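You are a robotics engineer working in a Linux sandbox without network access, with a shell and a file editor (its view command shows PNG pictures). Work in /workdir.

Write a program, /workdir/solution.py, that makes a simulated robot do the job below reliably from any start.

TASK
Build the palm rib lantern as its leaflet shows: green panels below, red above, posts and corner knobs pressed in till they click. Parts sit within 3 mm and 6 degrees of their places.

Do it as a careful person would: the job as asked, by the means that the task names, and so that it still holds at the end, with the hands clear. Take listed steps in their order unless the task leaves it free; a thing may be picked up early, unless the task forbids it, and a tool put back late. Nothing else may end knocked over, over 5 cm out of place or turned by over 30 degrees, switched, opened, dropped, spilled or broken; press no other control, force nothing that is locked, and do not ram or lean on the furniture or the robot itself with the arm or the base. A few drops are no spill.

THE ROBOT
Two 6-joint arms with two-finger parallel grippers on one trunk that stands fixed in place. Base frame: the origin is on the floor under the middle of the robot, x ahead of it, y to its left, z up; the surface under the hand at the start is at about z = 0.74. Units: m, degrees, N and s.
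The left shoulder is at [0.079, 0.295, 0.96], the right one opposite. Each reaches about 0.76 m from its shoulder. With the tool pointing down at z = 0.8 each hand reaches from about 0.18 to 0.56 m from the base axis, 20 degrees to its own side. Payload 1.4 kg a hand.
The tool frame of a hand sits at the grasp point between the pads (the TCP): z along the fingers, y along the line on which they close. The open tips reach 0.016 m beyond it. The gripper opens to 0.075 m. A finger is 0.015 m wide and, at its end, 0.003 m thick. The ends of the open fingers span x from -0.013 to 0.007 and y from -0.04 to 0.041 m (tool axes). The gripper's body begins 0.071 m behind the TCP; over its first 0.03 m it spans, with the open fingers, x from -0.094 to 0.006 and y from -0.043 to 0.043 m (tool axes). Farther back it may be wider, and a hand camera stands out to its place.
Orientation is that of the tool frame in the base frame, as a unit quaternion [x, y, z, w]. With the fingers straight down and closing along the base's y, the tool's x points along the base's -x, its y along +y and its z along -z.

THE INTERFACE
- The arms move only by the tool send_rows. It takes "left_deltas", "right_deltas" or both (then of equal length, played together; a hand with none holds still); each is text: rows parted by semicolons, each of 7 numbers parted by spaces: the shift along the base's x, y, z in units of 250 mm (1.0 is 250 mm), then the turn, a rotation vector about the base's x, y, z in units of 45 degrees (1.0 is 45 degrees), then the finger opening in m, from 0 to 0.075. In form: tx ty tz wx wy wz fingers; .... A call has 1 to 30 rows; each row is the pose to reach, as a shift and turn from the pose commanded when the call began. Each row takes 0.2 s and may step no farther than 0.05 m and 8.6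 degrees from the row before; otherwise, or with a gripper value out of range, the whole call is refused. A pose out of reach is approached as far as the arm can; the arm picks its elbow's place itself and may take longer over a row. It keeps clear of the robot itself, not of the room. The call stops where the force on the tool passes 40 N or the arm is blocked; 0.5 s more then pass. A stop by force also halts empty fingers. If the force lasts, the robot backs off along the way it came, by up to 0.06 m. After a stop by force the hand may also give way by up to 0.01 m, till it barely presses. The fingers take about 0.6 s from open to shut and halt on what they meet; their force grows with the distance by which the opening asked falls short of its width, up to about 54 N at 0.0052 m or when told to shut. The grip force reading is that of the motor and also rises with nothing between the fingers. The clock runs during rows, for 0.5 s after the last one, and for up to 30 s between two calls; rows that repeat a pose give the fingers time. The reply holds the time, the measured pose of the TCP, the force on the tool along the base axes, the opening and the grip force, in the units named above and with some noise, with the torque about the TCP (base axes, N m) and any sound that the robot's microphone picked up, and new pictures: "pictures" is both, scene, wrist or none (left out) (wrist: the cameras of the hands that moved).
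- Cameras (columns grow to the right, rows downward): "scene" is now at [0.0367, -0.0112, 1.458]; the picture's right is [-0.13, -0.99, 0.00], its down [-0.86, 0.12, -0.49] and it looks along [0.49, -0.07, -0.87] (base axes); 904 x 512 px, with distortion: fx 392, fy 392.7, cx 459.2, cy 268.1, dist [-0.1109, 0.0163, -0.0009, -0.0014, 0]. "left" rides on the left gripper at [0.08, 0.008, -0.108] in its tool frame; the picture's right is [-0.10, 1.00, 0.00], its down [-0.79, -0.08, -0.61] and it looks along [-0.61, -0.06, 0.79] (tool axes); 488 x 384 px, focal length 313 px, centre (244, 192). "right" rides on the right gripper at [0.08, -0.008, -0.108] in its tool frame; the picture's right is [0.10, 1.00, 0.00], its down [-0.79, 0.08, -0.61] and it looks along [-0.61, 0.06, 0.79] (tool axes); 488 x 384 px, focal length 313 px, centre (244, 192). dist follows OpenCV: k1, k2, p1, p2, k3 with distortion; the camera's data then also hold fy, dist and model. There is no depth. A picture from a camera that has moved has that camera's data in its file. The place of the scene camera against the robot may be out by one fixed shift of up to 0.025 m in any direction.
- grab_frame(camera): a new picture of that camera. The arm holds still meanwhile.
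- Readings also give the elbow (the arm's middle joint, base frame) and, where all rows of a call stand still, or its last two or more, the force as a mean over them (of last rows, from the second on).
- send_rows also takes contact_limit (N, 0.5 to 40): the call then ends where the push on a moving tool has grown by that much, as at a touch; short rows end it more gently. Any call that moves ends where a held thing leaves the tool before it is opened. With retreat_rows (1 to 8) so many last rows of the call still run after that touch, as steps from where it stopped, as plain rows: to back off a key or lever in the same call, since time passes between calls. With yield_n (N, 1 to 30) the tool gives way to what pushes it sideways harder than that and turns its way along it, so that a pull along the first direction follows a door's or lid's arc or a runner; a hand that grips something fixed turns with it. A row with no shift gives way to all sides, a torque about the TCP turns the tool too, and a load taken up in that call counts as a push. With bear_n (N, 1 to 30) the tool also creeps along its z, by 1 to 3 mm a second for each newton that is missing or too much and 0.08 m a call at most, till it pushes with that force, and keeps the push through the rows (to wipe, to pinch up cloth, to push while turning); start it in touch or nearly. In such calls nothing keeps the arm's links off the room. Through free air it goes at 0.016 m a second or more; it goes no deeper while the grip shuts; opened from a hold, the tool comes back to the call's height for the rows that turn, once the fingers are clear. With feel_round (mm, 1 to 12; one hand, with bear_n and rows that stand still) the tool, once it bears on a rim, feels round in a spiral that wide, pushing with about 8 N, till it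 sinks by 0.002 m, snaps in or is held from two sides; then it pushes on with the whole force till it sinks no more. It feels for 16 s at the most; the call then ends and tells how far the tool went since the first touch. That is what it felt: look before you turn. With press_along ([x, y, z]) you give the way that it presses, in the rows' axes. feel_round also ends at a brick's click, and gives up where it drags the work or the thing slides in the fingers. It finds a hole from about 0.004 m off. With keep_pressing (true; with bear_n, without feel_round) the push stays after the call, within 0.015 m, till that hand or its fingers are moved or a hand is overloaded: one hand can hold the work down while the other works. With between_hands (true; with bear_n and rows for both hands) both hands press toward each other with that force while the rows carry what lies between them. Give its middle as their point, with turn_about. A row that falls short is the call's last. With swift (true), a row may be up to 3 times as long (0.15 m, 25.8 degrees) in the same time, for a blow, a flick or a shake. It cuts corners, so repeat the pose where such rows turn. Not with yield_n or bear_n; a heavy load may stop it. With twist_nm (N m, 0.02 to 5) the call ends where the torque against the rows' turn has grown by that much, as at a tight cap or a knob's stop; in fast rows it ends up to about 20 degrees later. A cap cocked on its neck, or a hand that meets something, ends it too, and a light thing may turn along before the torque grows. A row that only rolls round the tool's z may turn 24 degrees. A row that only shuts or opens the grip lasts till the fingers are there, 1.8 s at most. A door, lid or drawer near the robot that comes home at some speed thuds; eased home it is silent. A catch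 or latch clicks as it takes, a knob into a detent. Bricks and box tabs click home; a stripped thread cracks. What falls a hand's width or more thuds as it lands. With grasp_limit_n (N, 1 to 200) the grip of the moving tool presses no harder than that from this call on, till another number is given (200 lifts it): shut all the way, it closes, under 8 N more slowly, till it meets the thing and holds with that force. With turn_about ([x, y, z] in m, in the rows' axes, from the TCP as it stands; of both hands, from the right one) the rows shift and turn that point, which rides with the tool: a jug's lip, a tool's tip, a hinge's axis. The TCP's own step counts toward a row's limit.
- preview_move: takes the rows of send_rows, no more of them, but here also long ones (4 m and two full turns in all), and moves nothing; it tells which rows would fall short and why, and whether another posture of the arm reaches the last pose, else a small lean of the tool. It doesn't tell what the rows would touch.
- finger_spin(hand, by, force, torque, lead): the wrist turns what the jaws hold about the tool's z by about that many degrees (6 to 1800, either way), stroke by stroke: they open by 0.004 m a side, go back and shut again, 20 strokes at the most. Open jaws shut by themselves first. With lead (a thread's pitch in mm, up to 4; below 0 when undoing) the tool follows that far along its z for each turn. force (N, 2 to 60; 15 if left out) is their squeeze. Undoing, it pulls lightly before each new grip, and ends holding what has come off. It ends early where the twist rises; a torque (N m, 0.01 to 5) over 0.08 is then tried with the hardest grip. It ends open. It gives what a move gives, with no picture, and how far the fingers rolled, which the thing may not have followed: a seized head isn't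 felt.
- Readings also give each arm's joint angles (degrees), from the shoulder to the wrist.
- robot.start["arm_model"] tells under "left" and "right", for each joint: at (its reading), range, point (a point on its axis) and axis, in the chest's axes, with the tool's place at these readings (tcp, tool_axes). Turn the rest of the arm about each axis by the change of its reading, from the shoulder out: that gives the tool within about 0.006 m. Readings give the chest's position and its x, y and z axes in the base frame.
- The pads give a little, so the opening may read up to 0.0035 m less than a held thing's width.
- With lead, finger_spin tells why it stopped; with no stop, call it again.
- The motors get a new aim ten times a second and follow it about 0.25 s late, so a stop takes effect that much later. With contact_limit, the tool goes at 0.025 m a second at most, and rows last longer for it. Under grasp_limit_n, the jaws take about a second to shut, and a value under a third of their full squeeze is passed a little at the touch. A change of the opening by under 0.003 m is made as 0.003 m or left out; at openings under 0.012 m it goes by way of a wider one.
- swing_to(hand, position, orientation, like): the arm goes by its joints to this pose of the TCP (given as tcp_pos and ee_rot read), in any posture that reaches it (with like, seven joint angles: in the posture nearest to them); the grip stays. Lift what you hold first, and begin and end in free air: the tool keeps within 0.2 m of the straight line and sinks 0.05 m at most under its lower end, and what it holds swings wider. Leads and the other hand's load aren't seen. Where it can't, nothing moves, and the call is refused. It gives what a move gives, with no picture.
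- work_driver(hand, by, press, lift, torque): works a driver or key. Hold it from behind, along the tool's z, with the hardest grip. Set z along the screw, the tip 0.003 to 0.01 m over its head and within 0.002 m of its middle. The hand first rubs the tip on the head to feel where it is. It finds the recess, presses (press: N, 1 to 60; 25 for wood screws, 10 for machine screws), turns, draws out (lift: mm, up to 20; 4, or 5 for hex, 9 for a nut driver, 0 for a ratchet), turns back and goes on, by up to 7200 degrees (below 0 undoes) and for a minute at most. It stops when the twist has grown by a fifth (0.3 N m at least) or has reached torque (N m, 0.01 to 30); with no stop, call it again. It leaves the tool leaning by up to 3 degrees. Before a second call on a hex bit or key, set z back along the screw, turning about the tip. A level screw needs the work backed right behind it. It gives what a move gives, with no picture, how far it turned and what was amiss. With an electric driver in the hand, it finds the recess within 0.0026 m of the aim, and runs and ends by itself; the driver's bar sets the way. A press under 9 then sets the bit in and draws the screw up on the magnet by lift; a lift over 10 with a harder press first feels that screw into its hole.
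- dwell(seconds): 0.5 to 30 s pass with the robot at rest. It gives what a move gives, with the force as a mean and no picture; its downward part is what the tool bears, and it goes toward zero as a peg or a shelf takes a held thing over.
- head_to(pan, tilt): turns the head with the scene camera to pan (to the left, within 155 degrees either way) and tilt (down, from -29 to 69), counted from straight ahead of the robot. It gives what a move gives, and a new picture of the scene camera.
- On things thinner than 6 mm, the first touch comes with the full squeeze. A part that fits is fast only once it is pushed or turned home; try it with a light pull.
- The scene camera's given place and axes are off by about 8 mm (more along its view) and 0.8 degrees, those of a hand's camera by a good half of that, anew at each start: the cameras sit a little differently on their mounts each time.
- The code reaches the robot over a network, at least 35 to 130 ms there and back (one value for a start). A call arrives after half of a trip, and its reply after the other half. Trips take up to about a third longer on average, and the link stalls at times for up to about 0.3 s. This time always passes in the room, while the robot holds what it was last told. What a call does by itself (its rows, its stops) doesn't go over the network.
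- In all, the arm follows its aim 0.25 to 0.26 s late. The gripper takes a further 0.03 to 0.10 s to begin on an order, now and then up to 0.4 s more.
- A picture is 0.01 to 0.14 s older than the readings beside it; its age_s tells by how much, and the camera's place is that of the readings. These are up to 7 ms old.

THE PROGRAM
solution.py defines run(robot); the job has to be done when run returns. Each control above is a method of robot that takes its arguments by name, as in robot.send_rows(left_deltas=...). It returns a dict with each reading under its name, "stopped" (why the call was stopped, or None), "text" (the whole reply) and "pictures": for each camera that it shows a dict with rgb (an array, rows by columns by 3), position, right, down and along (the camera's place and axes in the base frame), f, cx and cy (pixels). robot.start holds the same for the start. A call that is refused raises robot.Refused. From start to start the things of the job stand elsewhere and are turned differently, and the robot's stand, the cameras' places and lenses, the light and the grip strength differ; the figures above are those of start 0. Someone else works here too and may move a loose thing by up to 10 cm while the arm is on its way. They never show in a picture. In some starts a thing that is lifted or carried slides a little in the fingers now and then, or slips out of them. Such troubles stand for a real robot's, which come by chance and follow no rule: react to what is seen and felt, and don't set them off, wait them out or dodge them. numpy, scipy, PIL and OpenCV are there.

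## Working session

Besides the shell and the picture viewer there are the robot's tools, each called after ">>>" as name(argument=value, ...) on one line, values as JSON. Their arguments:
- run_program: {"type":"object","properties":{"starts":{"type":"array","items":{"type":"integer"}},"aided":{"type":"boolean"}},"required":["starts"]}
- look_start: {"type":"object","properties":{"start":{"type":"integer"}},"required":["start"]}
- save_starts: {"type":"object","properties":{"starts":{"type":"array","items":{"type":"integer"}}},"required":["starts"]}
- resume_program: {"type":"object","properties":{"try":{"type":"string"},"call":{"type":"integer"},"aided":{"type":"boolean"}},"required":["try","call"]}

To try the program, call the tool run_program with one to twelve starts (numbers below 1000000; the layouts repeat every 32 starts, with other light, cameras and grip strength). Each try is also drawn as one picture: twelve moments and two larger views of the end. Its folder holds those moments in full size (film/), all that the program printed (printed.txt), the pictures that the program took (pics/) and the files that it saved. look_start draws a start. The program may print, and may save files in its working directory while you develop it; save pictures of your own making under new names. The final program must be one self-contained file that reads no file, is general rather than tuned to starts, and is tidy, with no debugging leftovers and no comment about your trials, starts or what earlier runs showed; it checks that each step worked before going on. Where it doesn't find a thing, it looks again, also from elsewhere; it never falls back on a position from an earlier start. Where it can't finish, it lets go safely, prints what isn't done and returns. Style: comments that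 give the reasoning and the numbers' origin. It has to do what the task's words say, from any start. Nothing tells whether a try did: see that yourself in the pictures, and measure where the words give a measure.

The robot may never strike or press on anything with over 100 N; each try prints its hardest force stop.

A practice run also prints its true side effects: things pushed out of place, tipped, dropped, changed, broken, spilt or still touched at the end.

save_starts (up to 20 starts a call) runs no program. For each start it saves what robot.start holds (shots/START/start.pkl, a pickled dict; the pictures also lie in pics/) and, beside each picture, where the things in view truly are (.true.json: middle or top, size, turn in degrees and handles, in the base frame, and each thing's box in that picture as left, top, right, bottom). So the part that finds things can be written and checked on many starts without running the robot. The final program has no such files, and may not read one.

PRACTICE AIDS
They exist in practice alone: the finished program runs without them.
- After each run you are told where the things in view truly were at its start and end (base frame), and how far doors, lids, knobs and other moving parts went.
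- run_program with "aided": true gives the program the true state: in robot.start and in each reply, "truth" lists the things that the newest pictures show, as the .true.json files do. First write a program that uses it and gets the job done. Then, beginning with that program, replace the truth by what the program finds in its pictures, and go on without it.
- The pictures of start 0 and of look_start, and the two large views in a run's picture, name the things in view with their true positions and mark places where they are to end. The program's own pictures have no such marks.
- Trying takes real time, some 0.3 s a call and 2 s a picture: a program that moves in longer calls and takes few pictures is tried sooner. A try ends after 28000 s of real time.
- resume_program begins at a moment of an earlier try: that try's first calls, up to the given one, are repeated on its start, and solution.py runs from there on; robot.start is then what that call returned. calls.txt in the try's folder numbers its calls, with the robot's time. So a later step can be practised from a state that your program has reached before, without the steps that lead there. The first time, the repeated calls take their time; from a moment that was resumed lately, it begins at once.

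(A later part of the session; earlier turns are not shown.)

View /tmp/m.png

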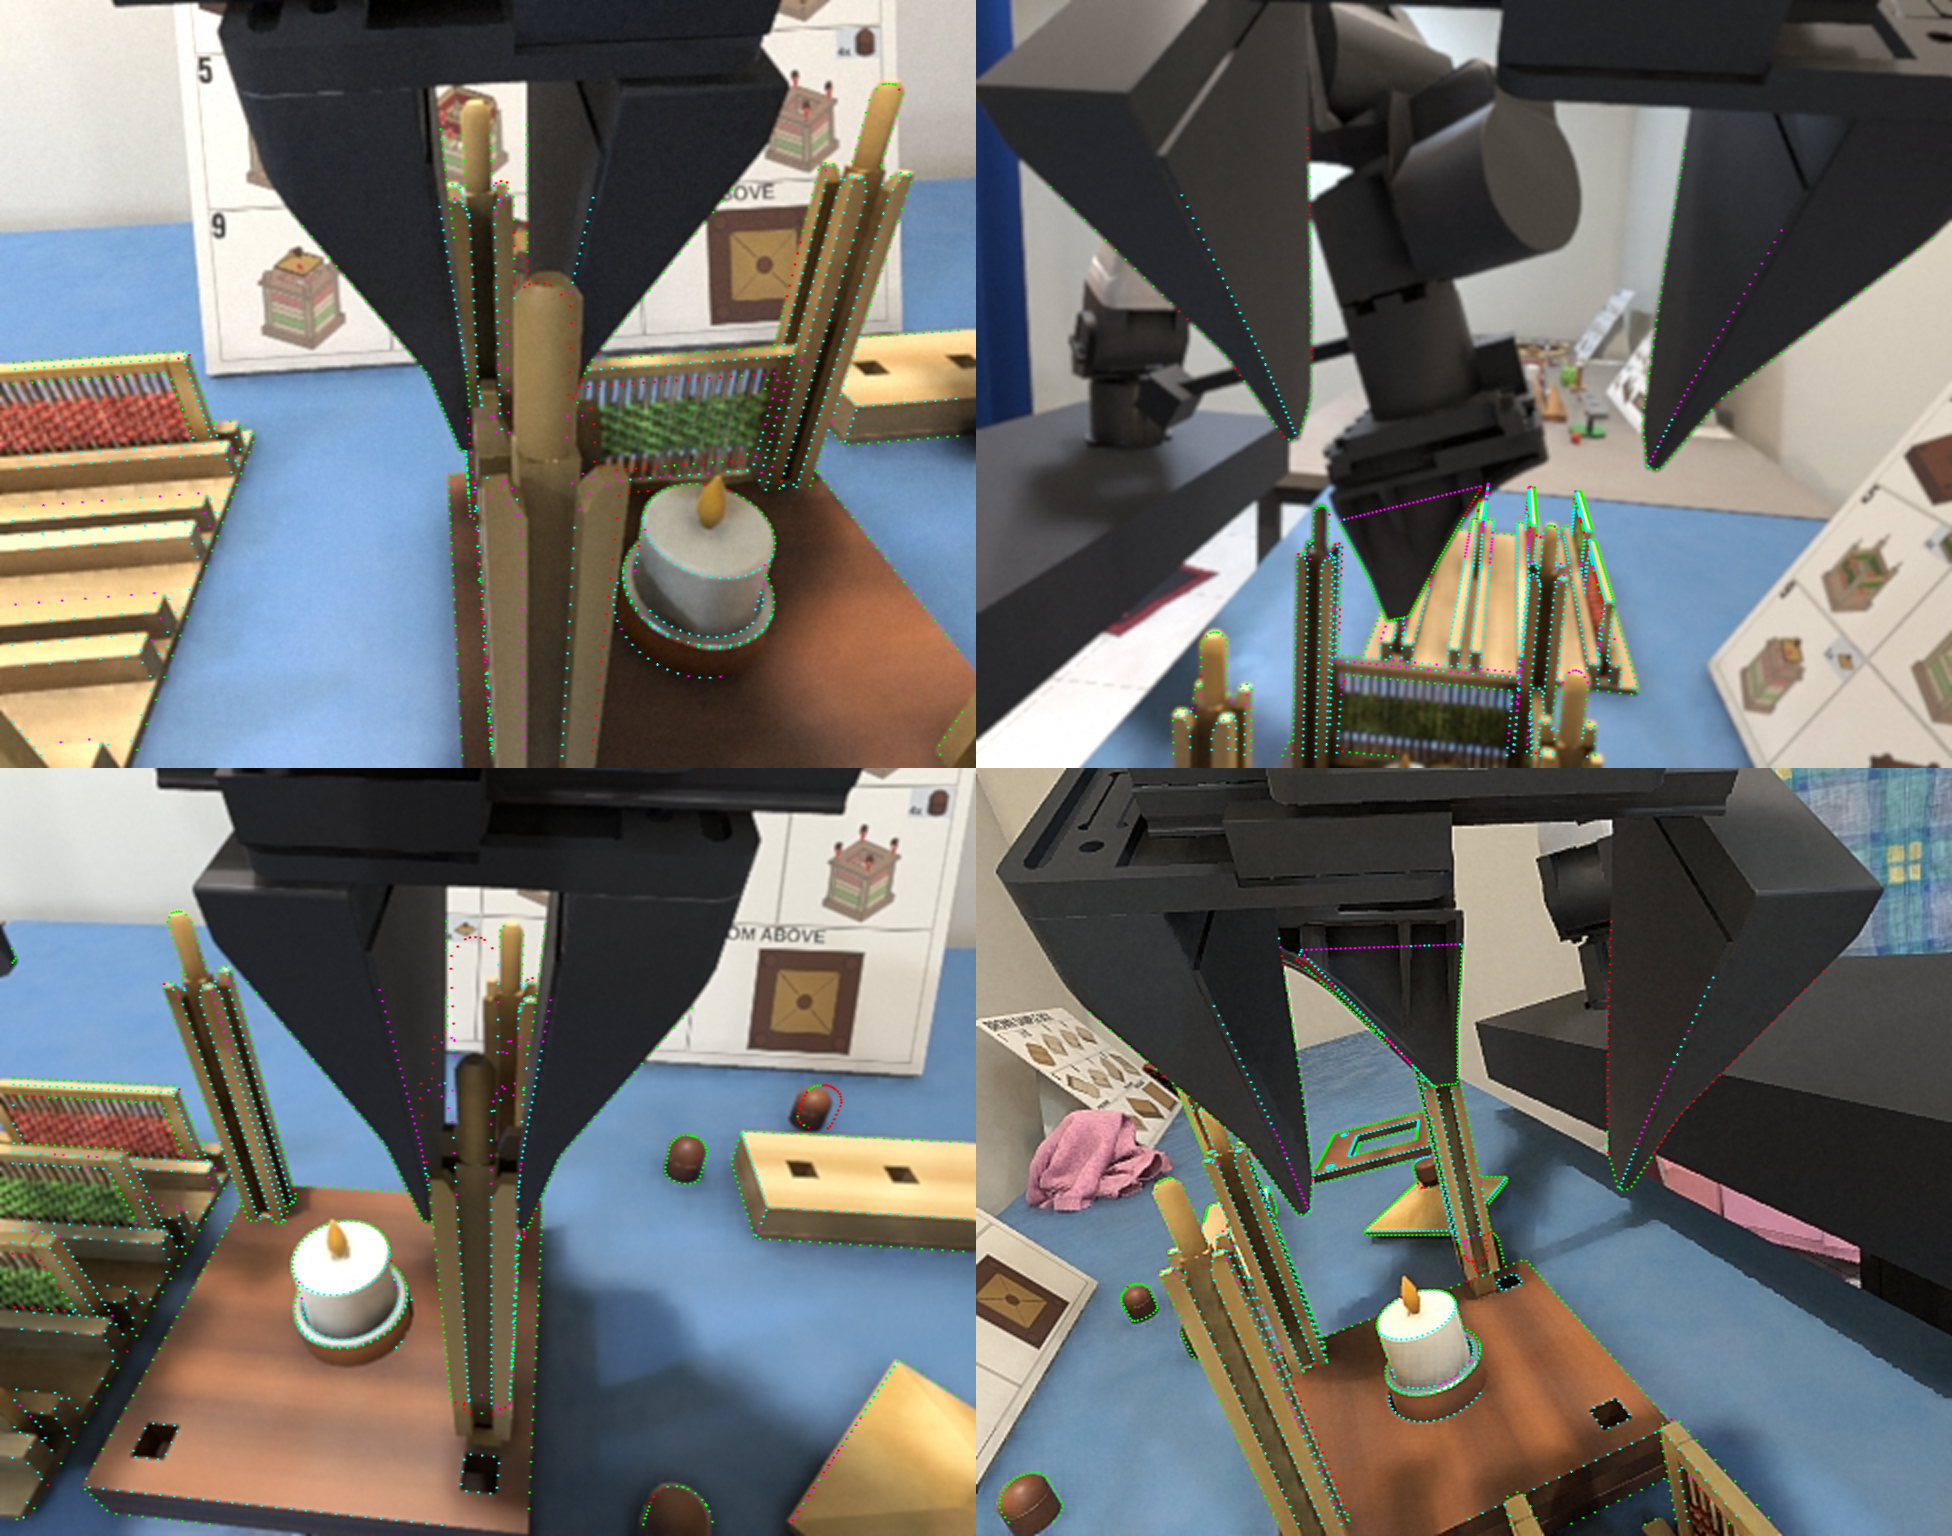

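```bash
cd /workdir; wc -l src/p*.py; cat src/p1*.py src/p2*.py
```

```text
   181 src/p1_geometry.py
   260 src/p2_parts.py
   276 src/p3_vision.py
   278 src/p4_world.py
   246 src/p5_motion.py
   248 src/p6_bench.py
   169 src/p7_plans.py
   217 src/p8_skills.py
   235 src/p9_job.py
  2110 total
"""Builds the palm rib lantern with two arms.

The arms' readings are off by degrees, while the parts fit to about a millimetre.  So the program
keeps a model of the kit and of the robot's own errors in one Kalman filter, and corrects both by
fitting the model's edges to every picture.  Grips and paths are searched against that model.
Each part is looked at before it is taken, in the hand, over its seat and after it is let go.

Poses are 4x4 matrices in the base frame; lengths are in metres and angles in degrees.
"""
import functools
import itertools
from types import SimpleNamespace

import cv2
import numpy as np
from scipy.spatial import ConvexHull
from scipy.spatial.transform import Rotation

MM = 0.001
X, Y, Z = np.eye(3)
TABLE = 0.74


class Trouble(Exception):
    """A step did not work; the message says what was seen or felt."""


# ------------------------------------------------------------------------------------ geometry

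def shift(x=0.0, y=0.0, z=0.0):
    x, y, z = np.broadcast_arrays(x, y, z)
    pose = np.tile(np.eye(4), x.shape + (1, 1))
    pose[..., :3, 3] = np.stack([x, y, z], -1)
    return pose


def turn(axis, degrees):
    """Pose(s) turned about the coordinate axis 'x', 'y' or 'z'."""
    k = "xyz".index(axis)
    i, j = (k + 1) % 3, (k + 2) % 3
    angle = np.radians(degrees)
    pose = np.zeros(np.shape(angle) + (4, 4))
    pose[..., k, k] = pose[..., 3, 3] = 1
    pose[..., i, i] = pose[..., j, j] = np.cos(angle)
    pose[..., j, i] = np.sin(angle)
    pose[..., i, j] = -np.sin(angle)
    return pose


def inverse(pose):
    back = np.zeros_like(pose)
    back[..., :3, :3] = np.swapaxes(pose[..., :3, :3], -1, -2)
    back[..., :3, 3:] = -back[..., :3, :3] @ pose[..., :3, 3:]
    back[..., 3, 3] = 1
    return back


def carry(pose, points):
    """Points (n, 3) taken into the frame in which the pose(s) are given."""
    return points @ np.swapaxes(pose[..., :3, :3], -1, -2) + pose[..., None, :3, 3]


def nudge(twist):
    """Pose(s) from a shift (m) and a rotation vector (rad)."""
    twist = np.asarray(twist, float)
    pose = shift(*np.moveaxis(twist[..., :3], -1, 0))
    pose[..., :3, :3] = Rotation.from_rotvec(twist[..., 3:]).as_matrix()
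    return pose


def twist_of(pose):
    return np.concatenate([pose[..., :3, 3], Rotation.from_matrix(pose[..., :3, :3]).as_rotvec()], -1)


def adjoint(pose):
    """Takes a small twist from a pose's own axes into the axes in which the pose is given."""
    out = np.zeros((6, 6))
    out[:3, :3] = out[3:, 3:] = pose[:3, :3]
    out[:3, 3:] = np.cross(pose[:3, 3], pose[:3, :3].T).T
    return out


def spread(metres, degrees):
    """Six standard deviations of a pose; each half is one number or three."""
    return np.r_[np.ones(3) * metres, np.ones(3) * np.radians(degrees)]


def length(vectors):
    return np.sqrt(np.einsum("...i,...i", vectors, vectors))


def unit(vectors):
    return vectors / np.maximum(length(vectors), 1e-12)[..., None]


def yaw_of(pose):
    return np.degrees(np.arctan2(pose[..., 1, 0], pose[..., 0, 0]))


def tilt_of(pose):
    return np.degrees(np.arccos(np.clip(pose[..., 2, 2], -1, 1)))


def pointing(yaw, pitch):
    """The tool's axes with the fingers down, then swung forward by pitch towards the heading yaw.

    The camera trails behind the fingers, and a larger pitch both lowers it and adds reach.
    """
    return turn("z", yaw) @ turn("y", 180 - np.asarray(pitch, float))


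# ---------------------------------------------------------------------------------- kinematics
# Link lengths and joint ranges are those of robot.start["arm_model"]; the arms mirror each other.

SIDES = {"left": 1, "right": -1}
SHOULDER = np.array([0.06, 0.3, 0.96])
SHOULDER_OFFSET, UPPER_ARM, FOREARM, WRIST_LINK = 0.02, 0.264, np.array([-0.06, 0, 0.245]), 0.074
WRIST_TO_TCP = np.array([0.044, 0, 0.1662])
STRAIGHT_ELBOW = np.degrees(np.arctan2(-FOREARM[0], FOREARM[2]))
# The elbow's range is cut 10 degrees short of straight, where the arm loses control of its reach.
JOINT_RANGE = np.array([[-148, 173], [-88, 118], [STRAIGHT_ELBOW + 10, 175], [-88, 88], [2, 178], [-118, 118]])


def link_poses(sign, joints):
    """Poses of the six links, each at its joint, and of the tool; joints may be (..., 6)."""
    q = np.moveaxis(np.asarray(joints, float), -1, 0)
    steps = [shift(*SHOULDER * [1, sign, 1]) @ turn("z", -sign * q[0]),
             shift(x=SHOULDER_OFFSET) @ turn("y", q[1]),
             shift(z=UPPER_ARM) @ turn("y", q[2]),
             shift(*FOREARM) @ turn("y", q[3]),
             shift(z=WRIST_LINK) @ turn("x", -sign * (q[4] - 90)),
             turn("z", -sign * q[5]),
             shift(*WRIST_TO_TCP)]
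    return list(itertools.accumulate(steps, np.matmul))


def tool_pose(sign, joints):
    return link_poses(sign, joints)[-1]


def joint_twists(sign, joints):
    """(6, 6): column i is the tool's twist about the base origin for one radian of joint i."""
    links = link_poses(sign, joints)[:6]
    own_axes = [-sign * Z, Y, Y, Y, -sign * X, -sign * Z]
    axes = np.array([link[:3, :3] @ axis for link, axis in zip(links, own_axes)])
    return np.c_[np.cross([link[:3, 3] for link in links], axes), axes].T


def joints_for(sign, pose):
    """Elbow-up joint angles for the tool pose(s); NaN where the arm is too short."""
    wrist = pose[..., :3, 3] - pose[..., :3, :3] @ WRIST_TO_TCP - SHOULDER * [1, sign, 1]
    heading = np.degrees(np.arctan2(wrist[..., 1], wrist[..., 0]))
    in_plane = turn("z", -heading) @ pose
    pitch = np.degrees(np.arctan2(in_plane[..., 0, 2], in_plane[..., 2, 2])) % 360
    lean = np.degrees(np.arcsin(np.clip(in_plane[..., 1, 2], -1, 1)))
    roll = yaw_of(turn("x", lean) @ turn("y", -pitch) @ in_plane)
    out = length(wrist[..., :2]) - SHOULDER_OFFSET - WRIST_LINK * np.sin(np.radians(pitch))
    up = wrist[..., 2] - WRIST_LINK * np.cos(np.radians(pitch))
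    fore = length(FOREARM)
    cosine = (out ** 2 + up ** 2 - UPPER_ARM ** 2 - fore ** 2) / (2 * UPPER_ARM * fore)
    bend = np.arccos(np.where(np.abs(cosine) <= 1, cosine, np.nan))
    shoulder = np.degrees(np.arctan2(out, up) - np.arctan2(fore * np.sin(bend), UPPER_ARM + fore * np.cos(bend)))
    elbow = np.degrees(bend) + STRAIGHT_ELBOW
    return np.stack([-sign * heading, shoulder, elbow, pitch - shoulder - elbow, 90 + sign * lean, -sign * roll], -1)


def joint_room(joints):
    """Degrees left to the nearest end of a joint's range."""
    room = np.minimum(joints - JOINT_RANGE[:, 0], JOINT_RANGE[:, 1] - joints).min(-1)
    return np.nan_to_num(room, nan=-90.0)


def gravity_torques(sign, joints):
    """Rough load on each joint (N m).  Only its trend matters: the filter learns the sag per N m."""
    links = link_poses(sign, joints)
    at = [link[:3, 3] for link in links]
    centres = [at[0], (at[1] + at[2]) / 2, (at[2] + at[3]) / 2, (at[3] + at[4]) / 2, at[4],
               carry(links[6], np.array([[-0.04, 0, -0.09]]))[0]]
    weights = np.outer([0, 12, 10, 4.5, 4, 7], -Z)
    carried = np.cumsum(np.c_[weights, np.cross(centres, weights)][::-1], 0)[::-1]
    return (carried * joint_twists(sign, joints).T).sum(1)


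# -------------------------------------------------------------------------------------- shapes
# Sizes in this section are in millimetres, measured in close pictures of the kit and the hands.
# A part's origin is the middle of its underside, with z up.

BLUE, BROWN, PALE, GREEN, RED, LIGHT, DARK = range(7)
FAR = 0.06  # gaps wider than this are not measured
CORNERS = np.array([[1, 1], [-1, 1], [-1, -1], [1, -1]])


class Solid:
    """A convex piece of a thing.  Untraced pieces hide others but give no edges to fit."""

    def __init__(self, corners, colour, traced=True):
        corners = np.asarray(corners, float) * MM
        hull = ConvexHull(corners)
        self.planes, face = np.unique(hull.equations.round(7) + 0.0, axis=0, return_inverse=True)
        self.corners, self.colour, self.traced = corners, colour, traced
        self.centre = (corners.min(0) + corners.max(0)) / 2
        self.radius = length(corners - self.centre).max()
        normals = self.planes[face.ravel(), :3]
        self.edges = [(*corners[np.delete(hull.simplices[i], k)], normals[i], normals[j])
                      for i, around in enumerate(hull.neighbors) for k, j in enumerate(around)
                      if traced and i < j and normals[i] @ normals[j] < 0.9999]

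    def contains(self, points):
        return (points @ self.planes[:, :3].T + self.planes[:, 3]).max(1) < 0


def box(*ranges):
    return list(itertools.product(*ranges))


def ring(radius, z, x=0.0, y=0.0, sides=24):
    """A polygon with the area of the circle."""
    angle = (np.arange(sides) + 0.5) * 2 * np.pi / sides
    radius = radius * np.sqrt(2 * np.pi / sides / np.sin(2 * np.pi / sides))
    return np.c_[x + radius * np.cos(angle), y + radius * np.sin(angle), np.full(sides, z)]


def lathe(*profile, sides=24):
    return np.vstack([ring(radius, z, sides=sides) for radius, z in profile])


def squares(*profile):
    return np.vstack([ring(1, z, sides=4) * [0, 0, 1] + np.c_[CORNERS * half, np.zeros(4)] for half, z in profile])


def block(xs, ys, zs, rounding=0.0):
    """A box to keep clear of, with its upright edges rounded: centre, half sizes and radius."""
    ends = np.array([xs, ys, zs], float)
    return np.r_[ends.mean(1), np.ptp(ends, axis=1) / 2, rounding] * MM


def pillar(radius, zs):
    return block((-radius, radius), (-radius, radius), zs, radius)


def beyond(a, b):
    """The signed distance to a corner, from the signed distances to its two sides."""
    return np.where(np.minimum(a, b) > 0, np.sqrt(a * a + b * b), np.maximum(a, b))


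def skin(blocks, spacing):
    """Points spread over the surfaces of the blocks."""
    points = []
    for row in blocks:
        centre, half, rounding = row[:3], row[3:6], row[6]
        grid = np.array(box(*[np.linspace(-h, h, 2 + int(2 * h / spacing)) for h in half]))
        grid = grid[np.isclose(np.abs(grid), half).any(1)]
        core = np.clip(grid[:, :2], rounding - half[:2], half[:2] - rounding)
        rim = grid[:, :2] - core
        grid[:, :2] = core + unit(rim) * np.minimum(length(rim), rounding)[:, None]
        points.append(grid + centre)
    return np.vstack(points)


class Kind:
    """What a sort of thing looks like (solids, and rims of holes) and what room it takes (blocks).

    turns is the number of turns about z that leave it looking the same; 0 for a round thing.
    """

    def __init__(self, name, solids, blocks=(), rims=(), turns=1, spacing=4.0):
        self.name, self.solids, self.turns, self.colour = name, solids, turns, solids[0].colour
        self.blocks = np.array(blocks).reshape(-1, 7)
        self.radius = max(length(solid.centre) + solid.radius for solid in solids)
        edges = [(*edge, solid) for solid in solids for edge in solid.edges]
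        edges += [(a * MM, b * MM, Z, Z, None) for rim in rims for a, b in zip(rim, np.roll(rim, 1, 0))]
        rows = [np.zeros((0, 14))]
        for a, b, one, other, solid in edges:
            count = int(np.ceil(length(b - a) / (spacing * MM)))
            points = a + np.outer((np.arange(count) + 0.5) / count, b - a)
            # Where another piece carries one of the two faces on, the edge is only a seam.
            for piece in solids:
                for beside in (one - 0.2 * other, other - 0.2 * one):
                    if solid and piece is not solid:
                        points = points[~piece.contains(points + 0.3 * MM * (beside - 0.8 * (one + other) * (one @ other)))]
            crease = solid is None or one @ other < 0.6
            fields = np.r_[(b - a) / count, one, other, (solid or self).colour, crease]
            rows.append(np.c_[points, np.tile(fields, (len(points), 1))])
        rows = np.vstack(rows)
        self.points, self.steps, self.one_face, self.other_face = np.split(rows[:, :12], 4, 1)
        self.colours, self.creases = rows[:, 12].astype(int), rows[:, 13] > 0

    def cloud(self):
        return skin(self.blocks, 9 * MM)

    def bounds(self):
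        """The corners of a box round all the blocks."""
        centres, halves = self.blocks[:, :3], self.blocks[:, 3:6]
        return np.array(box(*zip((centres - halves).min(0), (centres + halves).max(0))))

    def gaps(self, pose, points):
        """Distance from each point to the blocks at this pose; negative inside, infinite far away."""
        gaps, near = np.full(len(points), np.inf), np.arange(len(points))
        for column, corners in zip(points.T, carry(pose, self.bounds).T):
            near = near[np.abs(column[near] - corners.mean()) < np.ptp(corners) / 2 + FAR]
            if not len(near):
                return gaps
        local = carry(inverse(pose), points[near]).T
        least = gaps[near]
        for row in self.blocks:
            x, y, z = np.abs(local - row[:3, None]) - (row[3:6] - [row[6], row[6], 0])[:, None]
            least = np.minimum(least, beyond(beyond(x, y) - row[6], z))
        gaps[near] = least
        return gaps


CLOTH = 0.7  # what stands on the table is seen from this height on
POST_AT, BASE_TOP, RECESS_FLOOR, RECESS_RADIUS = 58, 24, 16, 23.4
TENON, POST_SHOULDER, POST_LENGTH = 15, 137, 160
PANEL_HALF, PANEL_HEIGHT = 53, 60
FRAME_TOP, FRAME_OPENING = 10, 39.7

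BASE = Kind("base", [Solid(squares((75, CLOTH), (75, BASE_TOP)), BROWN)], [block((-75, 75), (-75, 75), (0, BASE_TOP))],
            [ring(RECESS_RADIUS, BASE_TOP)] + [squares((6.05, BASE_TOP)) + [*at, 0] for at in CORNERS * POST_AT],
            turns=4, spacing=5)

FRAME_BARS = [((-75, 75), (FRAME_OPENING, 75)), ((-75, 75), (-75, -FRAME_OPENING)),
              ((FRAME_OPENING, 75), (-FRAME_OPENING, FRAME_OPENING)),
              ((-75, -FRAME_OPENING), (-FRAME_OPENING, FRAME_OPENING))]
FRAME = Kind("top frame", [Solid(box(*bar, (0, FRAME_TOP)), BROWN) for bar in FRAME_BARS],
             [block(*bar, (0, FRAME_TOP)) for bar in FRAME_BARS],
             [ring(4.15, FRAME_TOP, *at, sides=12) for at in CORNERS * POST_AT], turns=4, spacing=5)

# A post is a core with a rib on each corner.  The grooves between the ribs flare at the top.
RIB = np.array(box((3.5, 9), (3.5, 9), (TENON, POST_SHOULDER - 5)) + box((5.7, 9), (5.7, 9), (POST_SHOULDER,)))
POST = Kind("post", [Solid(RIB * [*signs, 1], PALE) for signs in CORNERS]
            + [Solid(squares((4, TENON), (4, POST_SHOULDER)), PALE, traced=False),
               Solid(squares((4.5, 0), (5.8, 2), (5.8, TENON)), PALE),
               Solid(lathe((3.8, POST_SHOULDER), (3.8, POST_LENGTH - 2.5), (1.8, POST_LENGTH), sides=12), PALE)],
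            [block((-9, 9), (-9, 9), (TENON, POST_SHOULDER)), block((-6, 6), (-6, 6), (0, TENON)),
             pillar(3.8, (POST_SHOULDER, POST_LENGTH))], turns=4)


def panel_kind(name, colour):
    """Two stiles and two rails round a band of coloured weave; the length is along x."""
    bars = [((45, PANEL_HALF), (0, PANEL_HEIGHT)), ((-PANEL_HALF, -45), (0, PANEL_HEIGHT)),
            ((-45, 45), (0, 7)), ((-45, 45), (PANEL_HEIGHT - 7, PANEL_HEIGHT))]
    solids = [Solid(box(xs, (-3, 3), zs), PALE) for xs, zs in bars]
    solids.append(Solid(box((-45, 45), (-1.5, 1.5), (17, 43)), colour, traced=False))
    return Kind(name, solids, [block((-PANEL_HALF, PANEL_HALF), (-3, 3), (0, PANEL_HEIGHT))], turns=2)


PANELS = {GREEN: panel_kind("green panel", GREEN), RED: panel_kind("red panel", RED)}

CUP_FLOOR = 4
CUP = Kind("cup", [Solid(lathe((22.3, 20.6), (22.3, 21.6)), LIGHT), Solid(lathe((22, 0), (22, 20.6)), BLUE, traced=False)],
           [pillar(22.5, (0, 22))], [ring(19.3, 21.6)], turns=0)
CANDLE = Kind("candle", [Solid(lathe((18, 0), (18, 42.2)), LIGHT),
                         Solid(lathe((2, 42.2), (3.5, 52), (0.5, 62), sides=6), PALE, traced=False)],
              [pillar(18, (0, 43)), pillar(4, (43, 62))], turns=0)
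KNOB = Kind("knob", [Solid(lathe((10, 0), (10.3, 16.8), (8.4, 21), (4.4, 24), (1, 25), sides=20), BROWN)],
            [pillar(10.5, (0, 25))], turns=0)
ROOF_PLUG = 8
ROOF = Kind("roof", [Solid(squares((45, ROOF_PLUG), (45, 11.6), (6, 32.6)), PALE),
                     Solid(lathe((10.5, 31), (10.5, 48), (8.5, 50), sides=20), BROWN),
                     Solid(squares((38, 0), (38, ROOF_PLUG)), PALE, traced=False)],
            [block((-45, 45), (-45, 45), (0, 14)), block((-32, 32), (-32, 32), (14, 22)),
             block((-18, 18), (-18, 18), (22, 30)), pillar(10.5, (30, 50))], turns=4)

# The racks, and where the posts and the panels stand in them.
POST_RACK = Kind("post rack", [Solid(box((-30, 30), (-100, 100), (CLOTH, 24)), PALE)],
                 [block((-30, 30), (-100, 100), (0, 24))], turns=2, spacing=5)
POST_SLOTS = [shift(0, y * MM, 9 * MM) for y in (75, 25, -25, -75)]
PANEL_ROWS = (-75, -25, 25, 75)
RACK_PIECES = [((-100, 100), (-125, 125), (CLOTH, 6))] + [((x + a, x + b), (-125, 125), (6, 21))
                                                      for x in PANEL_ROWS for a, b in ((-12.2, -4.2), (4.2, 12.2))]
PANEL_RACK = Kind("panel rack", [Solid(box(*piece), PALE) for piece in RACK_PIECES],
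                  [block((-100, 100), (-125, 125), (0, 22))], turns=2, spacing=8)
PANEL_SLOTS = [shift(x * MM, y * MM, 6 * MM) @ turn("z", 90) for x in PANEL_ROWS for y in (-64, 64)]


def obstacle(name, blocks):
    """Something that is only to be kept clear of."""
    return Kind(name, [Solid(box((0, 1), (0, 1), (-9, -8)), LIGHT, traced=False)], blocks)


# The robot's own deck with the head's mast and the arms' feet, and the room that the lantern will take.
DECK = obstacle("deck", [block((-300, 152), (-450, 450), (800, 892)), block((-150, 90), (-90, 90), (892, 1600))]
                + [block((15, 105), (y - 45, y + 45), (892, 1000), 45) for y in (-300, 300)])
LANTERN = obstacle("lantern", [block((-75, 75), (-75, 75), (0, 181))])


def filled(holder, contents):
    """A rack or the base with its contents (kinds and poses) as one thing, to be found by that outline."""
    pieces = [Solid(carry(pose, solid.corners) / MM, solid.colour, solid.traced)
              for kind, pose in contents for solid in kind.solids]
    return Kind(holder.name, holder.solids + pieces, holder.blocks, turns=holder.turns, spacing=8) if pieces else holder


# A finger is a blade, here the one on the +y side with the hand shut.  Each section gives z, the x
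# of the far edge, and the y of the inner and the outer face; the edge next to the camera is straight.
FINGER_EDGE = 6.0
FINGER_SECTIONS = [(13.8, -6.3, 0, 2.8), (-12.8, -29.2, 0.75, 7.5), (-49.4, -62.4, 3.4, 22.8), (-61, -75, 4, 23.5)]
# Only the fingers' last 16 mm close flat on a thing; this is the middle of that patch.
GRIP_POINT = np.array([-1, 0, 8]) * MM


def finger_kind(side):
    cuts = [np.array(box((far, FINGER_EDGE), (inner, outer), (z,))) * [1, side, 1]
            for z, far, inner, outer in FINGER_SECTIONS]
    carriage = np.array(box((-94, 6), (-38, 24), (-70, -60))) * [1, side, 1]
    return Kind("finger", [Solid(np.vstack(cuts[:2]), DARK), Solid(np.vstack(cuts[1:3]), DARK),
                           Solid(np.vstack(cuts[2:]), DARK, traced=False), Solid(carriage, DARK, traced=False)],
                spacing=2)


FINGERS = {side: finger_kind(side) for side in (1, -1)}


@functools.lru_cache(64)
def hand_balls(sign, opening):
    """Balls (x, y, z, radius) in the tool frame that fill out the hand with its camera."""
    depths, far, inner, outer = np.array(FINGER_SECTIONS)[::-1].T
    finger = [(x, np.interp(z, depths, face), z)
              for z in np.r_[16, 12:-61:-6] for face in (inner, outer)  # the tips touch 16 mm out, as is stated
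              for x in np.linspace(np.interp(z, depths, far) - 1, 7, 3 + int(-np.interp(z, depths, far) / 9))]
    finger += box(np.linspace(-94, 6, 11), np.linspace(-38, 24, 7), [-60]) + box([-94, -85, -75], [4, 14, 24], [-52])
    finger = np.array(finger) * MM + Y * opening / 2
    points = np.vstack([finger, finger * [1, -1, 1], skin([block((-94, 6), (-52, 52), (-100, -70))], 0.02)])
    stalk = [(x, 8 * sign * (x + 20) / 100, -125 + 0.17 * (x + 20), 7) for x in range(-20, 70, 10)]
    balls = [(80, 8 * sign, -108, 21), (-44, 0, -115, 33), (-44, 0, -145, 33), (-85, 0, -105, 20)] + stalk
    return np.vstack([np.c_[points, np.zeros(len(points))], np.array(balls) * MM])


def link_balls(sign, joints):
    """Balls (..., n, 4) along the forearm, round the wrist and its motor, and roughly over the hand."""
    links = link_poses(sign, joints)
    local = [(2, np.outer(np.linspace(0, 1, 7), FOREARM), 0.048),
             (3, np.array([[0, 0, 0.04], [0, 0, WRIST_LINK], [-0.055, 0, WRIST_LINK]]), 0.042),
             (6, np.array([[-0.044, 0, -0.13], [-0.044, 0.03, -0.07], [-0.044, -0.03, -0.07], [-0.01, 0, -0.02],
                           [0.06, 0, -0.11]]), 0.05)]
    centres = np.concatenate([carry(links[index], points) for index, points, _ in local], -2)
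    radii = np.concatenate([np.full(len(points), radius) for _, points, radius in local])
    return np.concatenate([centres, np.broadcast_to(radii[:, None], centres.shape[:-1] + (1,))], -1)
```

```bash
cd /workdir; cat src/p5*.py
```

```text
# -------------------------------------------------------------------------------------- motion

def between(start, end, shares):
    """Poses on the straight way from one pose to another."""
    poses = shift(*(start[:3, 3] + np.outer(shares, end[:3, 3] - start[:3, 3])).T)
    whole = Rotation.from_matrix(end[:3, :3] @ start[:3, :3].T).as_rotvec()
    poses[:, :3, :3] = Rotation.from_rotvec(np.outer(shares, whole)).as_matrix() @ start[:3, :3]
    return poses


def ease(share):
    return 0.15 * share + 0.85 * share ** 2 * (3 - 2 * share)


def step_sizes(poses):
    """Metres and degrees from each pose to the next."""
    steps = twist_of(inverse(poses[:-1]) @ poses[1:])
    return length(steps[:, :3]), np.degrees(length(steps[:, 3:]))


class Arm(Linkage):
    """Moves one arm by true poses: it plans round the things and undoes the readings' errors."""

    # Swung out to the side, clear of the scene camera's view and of the other arm.
    PARKED = np.array([-60.0, -10, 100, 80, 90, 0])
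    # Shoulder, elbow and wrist with the hand drawn up high over all things.
    RAISED = np.array([-8.0, 75, 75])
    # Shoulder and elbow are shaken against each other, so that the tool itself hardly moves.
    SHAKE = np.array([1, 1, -1, 1, 1, 1])
    # N m per radian, from the torques read against the joints' lag while pressing.
    STIFFNESS = np.array([80, 80, 80, 10, 10, 10])

    def __init__(self, bench, side):
        super().__init__(bench, side)
        self.bench, self.other, self.held, self.held_width = bench, None, None, 0.0
        self.take_readings(bench.robot.start)
        self.camera.given = inverse(self.read_pose) @ Picture(bench.robot.start["pictures"][side]).given
        self.command, self.grip, self.astray = self.read_pose, self.opening, False
        self.lead = np.zeros(6)  # how far the joints' command has been found to need to run ahead

    # ---- room

    def gaps(self, joints, opening=None, skip=(), load=None, others=None, higher=0.0):
        """The least gap to anything, for each row of true joint angles and with the arm so much higher.

        load is a kind and its pose in the tool frame, to be carried along.  others are the postures
        of the other arm to allow for, if not the present one.
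        """
        joints = np.atleast_2d(joints)
        hand = hand_balls(self.sign, self.opening if opening is None else opening)
        if load:
            hand = np.vstack([hand, np.c_[carry(load[1], load[0].cloud), np.zeros(len(load[0].cloud))]])
        links = link_balls(self.sign, joints)
        points = np.concatenate([carry(self.pose_at(joints), hand[:, :3]), carry(self.stand, links[:, :10, :3])], 1)
        flat = np.asfortranarray(points.reshape(-1, 3) + higher * Z)
        gaps = np.minimum(flat[:, 2] - TABLE, DECK.gaps(self.stand, flat) - 0.008)
        for thing in self.world.things:
            if len(thing.kind.blocks) and thing not in skip and thing is not self.held:
                gaps = np.minimum(gaps, thing.kind.gaps(thing.pose, flat))
        gaps = (gaps.reshape(len(joints), -1) - np.r_[hand[:, 3], links[0, :10, 3]]).min(1)
        return np.minimum(gaps, self.apart(joints, others))

    def apart(self, joints, others=None):
        """The gap to the other arm alone."""
        links = link_balls(self.sign, joints)
        others = link_balls(self.other.sign, self.other.joints if others is None else others).reshape(-1, 4)
        gaps = length(links[:, :, None, :3] - others[:, :3]) - links[:, :, None, 3] - others[:, 3]
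        return np.minimum(gaps.min((1, 2)) - 0.005, FAR)

    def blinds(self):
        """Balls over all of the arm but the fingers, whose shape is known better."""
        hand = hand_balls(self.sign, 0.0)
        hand = np.vstack([hand[hand[:, 3] > 0], np.array(box([-80, -45, -10], [-35, 0, 35], [-88], [25])) * MM])
        links = link_balls(self.sign, self.joints)[:10]
        return np.vstack([np.c_[carry(self.pose, hand[:, :3]), hand[:, 3]], links])

    def load(self):
        return self.held and (self.held.kind, self.held.local)

    def route(self, goal, margin):
        """Corners of a way in joint space to the goal that keeps the margin, except near its ends."""
        start = self.joints
        ends = self.gaps([start, goal], load=self.load())
        places = self.pose_at(np.array([start, goal]))[:, :3, 3]

        def clear(a, b):
            path = a + np.outer(np.linspace(0, 1, 2 + int(np.abs(b - a).max() / 1.5)), b - a)
            away = length(self.pose_at(path)[:, None, :3, 3] - places)
            needed = np.minimum((ends - 1.5 * MM + 0.15 * away).min(1), margin)
            return all((self.gaps(path[k::5], load=self.load()) >= needed[k::5]).all() for k in (2, 0, 3, 1, 4) if k < len(path))

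        def onward(tree):
            """Steps to try from a tree of ways: up from its root at first, then at random from any end."""
            root = tree[0][0]
            for k in (1, 2, 3, 4):
                yield tree[0], self.joints_at(shift(z=0.04 * k) @ self.pose_at(root))
                yield tree[0], np.r_[root[0], root[1:4] + k / 4 * (self.RAISED - root[1:4]), root[4:]]
            for _ in range(120):
                way = tree[rng.integers(len(tree))]
                step = rng.normal(0, [20, 12, 15, 20, 15, 25]) + np.r_[0, (self.RAISED - way[-1][1:4]) / 2, 0, 0]
                yield way, way[-1] + rng.uniform(0.15, 1) * step

        def straightened(corners):
            for k in range(len(corners) - 1, 1, -1):
                if clear(corners[0], corners[k]):
                    return [corners[k]] + straightened(corners[k:])
            return corners[1:2] and corners[1:2] + straightened(corners[1:])

        if clear(start, goal):
            return [goal]
        outs, ins, rng = [[start]], [[goal]], self.world.rng
        for steps in zip(onward(outs), onward(ins)):
            for (way, end), tree, others in zip(steps, (outs, ins), (ins, outs)):
                if joint_room(end) > 1 and clear(way[-1], end):
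                    tree.append(way + [end])
                    for other in sorted(others, key=lambda other: length(other[-1] - end))[:3]:
                        if clear(end, other[-1]):
                            out, into = (tree[-1], other) if tree is outs else (other, tree[-1])
                            return straightened(out + into[::-1])
        if margin > 0.015:
            return self.route(goal, margin / 2)
        raise Trouble(f"no clear way for the {self.side} arm")

    # ---- moves

    def send(self, poses, grip=None, **options):
        """Plays commanded poses as rows.  Returns the last reply."""
        self.grip = float(np.clip(self.grip if grip is None else grip, 0, 0.075))
        for first in range(0, len(poses), 30):
            part = np.array(poses[first:first + 30])
            turns = Rotation.from_matrix(part[:, :3, :3] @ self.command[:3, :3].T).as_rotvec(degrees=True)
            rows = np.c_[(part[:, :3, 3] - self.command[:3, 3]) / 0.25, turns / 45, np.full(len(part), self.grip)]
            text = "; ".join(" ".join(f"{value:.6f}" for value in row) for row in rows)
            reply = self.bench.call("send_rows", **{self.side + "_deltas": text}, **options)
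            self.command = part[-1]
            if reply["stopped"] or any("reach" in key for key in reply):
                # Where the robot has left its command is not told; it lies near the reading.
                self.command, self.astray, self.lead = self.read_pose, True, np.zeros(6)
                self.other.astray |= bool(reply["stopped"])
                break
        self.check_hold()
        self.other.check_hold()
        return reply

    def check_hold(self):
        # The pads give, so the opening reads up to 3.5 mm under the width.
        if self.held and not -4 * MM < self.opening - self.held_width < 2 * MM:
            part, self.held = self.held, None
            part.hand_over(None)
            self.bench.lose(part)
            raise Trouble(f"the fingers stand {self.opening / MM:.0f} mm apart, so do not hold the {part.kind.name}")

    def regain(self):
        """Ties the command to a known pose again, which only swing_to takes.  Needs free air."""
        if self.astray:
            self.bench.call("swing_to", hand=self.side, position=self.command[:3, 3].tolist(),
                            orientation=Rotation.from_matrix(self.command[:3, :3]).as_quat().tolist())
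            self.astray = False

    def command_for(self, joints):
        if joint_room(joints) < -5:
            raise Trouble(f"out of the {self.side} arm's reach")
        return tool_pose(self.sign, self.reading_for(joints) + self.lead)

    def travel(self, goal, margin=0.03, grip=None):
        """Goes to these true joint angles through free air."""
        self.regain()
        self.lead = np.zeros(6)
        start, poses = joints_for(self.sign, self.command), []
        for corner in self.route(goal, margin):
            corner = self.reading_for(corner)
            for count in itertools.count(2):
                # Easing in and out, and a pause at each corner, keep the lagging arm on its way.
                share = np.linspace(0, 1, count)
                leg = tool_pose(self.sign, start + np.outer(ease(share), corner - start))
                metres, degrees = step_sizes(leg)
                if metres.max() < 0.046 and degrees.max() < 8.2 and metres[-1] < 0.012:
                    break
            start, poses = corner, poses + list(leg[1:]) + [leg[-1]]
        # For half a second after a brisk stop the hand can be degrees from its reading.
        reply = self.send(poses + poses[-1:] * 2, grip)
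        if self.astray:
            raise Trouble(f"the {self.side} arm did not get all the way ({reply['stopped'] or 'out of reach'})")

    def glide(self, pose, step=0.01, **options):
        """Goes straight to a true pose, by so many metres a row."""
        end = self.command_for(self.joints_at(pose))
        metres, degrees = step_sizes(np.array([self.command, end]))
        count = int(max(metres[0] / step, degrees[0] / 4)) + 1
        return self.send(between(self.command, end, ease(np.r_[1:count + 1, count, count] / count)), **options)

    def set_grip(self, opening, **options):
        return self.send([self.command] * 2, grip=opening, **options)

    def miss(self, pose, points):
        """How far points of the tool are from where they would be at this pose; height counts less."""
        return length((carry(self.pose, points) - carry(pose, points)) * [1, 1, 0.4]).max()

    def strain(self, force):
        """How far the joints' commands must run ahead for the tool to push with this force.

        The wrist is so soft that a command straight down would bend it and shove the work aside.
        """
        wrench = np.r_[force, np.cross(self.read_pose[:3, 3], force)]
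        return np.degrees(joint_twists(self.sign, self.read).T @ wrench / self.STIFFNESS)

    def pulse(self, force):
        """Pushes with a force that swells and ebbs in one call; a strained arm at rest counts as blocked."""
        swell = np.r_[1:11, 10:-1:-1, 0] / 10
        return self.send(tool_pose(self.sign, joints_for(self.sign, self.command) + np.outer(swell, self.strain(force))))

    def shiver(self, poses, amplitudes, push=0.0):
        """Goes along true poses with the joints' commands shaken to and fro by so many degrees, and
        bearing down with so many newtons.

        Friction holds each joint up to 0.6 degrees short of its command.  A shake of that size frees
        them all and hardly shows at the tool.
        """
        joints = self.joints_at(poses)
        if joint_room(joints).min() < -5:
            raise Trouble(f"out of the {self.side} arm's reach")
        shake = np.outer(amplitudes * np.resize([1, 1, -1, -1], len(poses)), self.SHAKE)
        joints = joints + self.reading_for(joints[-1]) - joints[-1] + self.lead + self.strain(-push * Z)
        self.send(tool_pose(self.sign, np.vstack([joints + shake, joints[-1]])))
        # The shake leaves the backlash somewhere in the middle.
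        self.slack = np.zeros(6)
        self.fade([0.3, 0.9, 0.9, 0.9, 0.9, 0.9], np.maximum(self.DRIFT, 0.7 * self.BACKLASH))
        self.correct(np.zeros(30))

    def settle(self, pose, points, within, tries=4):
        """Brings the tool to a true pose close by.  Every move ends with a chance error of about half
        a millimetre, so only a part of what a dying shake leaves is added to the next command."""
        for attempt in range(tries):
            if self.miss(pose, points) < within:
                return
            if attempt:
                self.lead = self.lead + 0.4 * (self.joints_at(pose) - self.joints)
            elif self.miss(pose, points) > 0.006:
                self.glide(pose)
            self.shiver(np.array([pose] * 28), np.linspace(0.7, 0.1, 28))

    def park(self):
        if np.abs(self.joints - self.PARKED).max() > 8:
            self.travel(self.PARKED)
```

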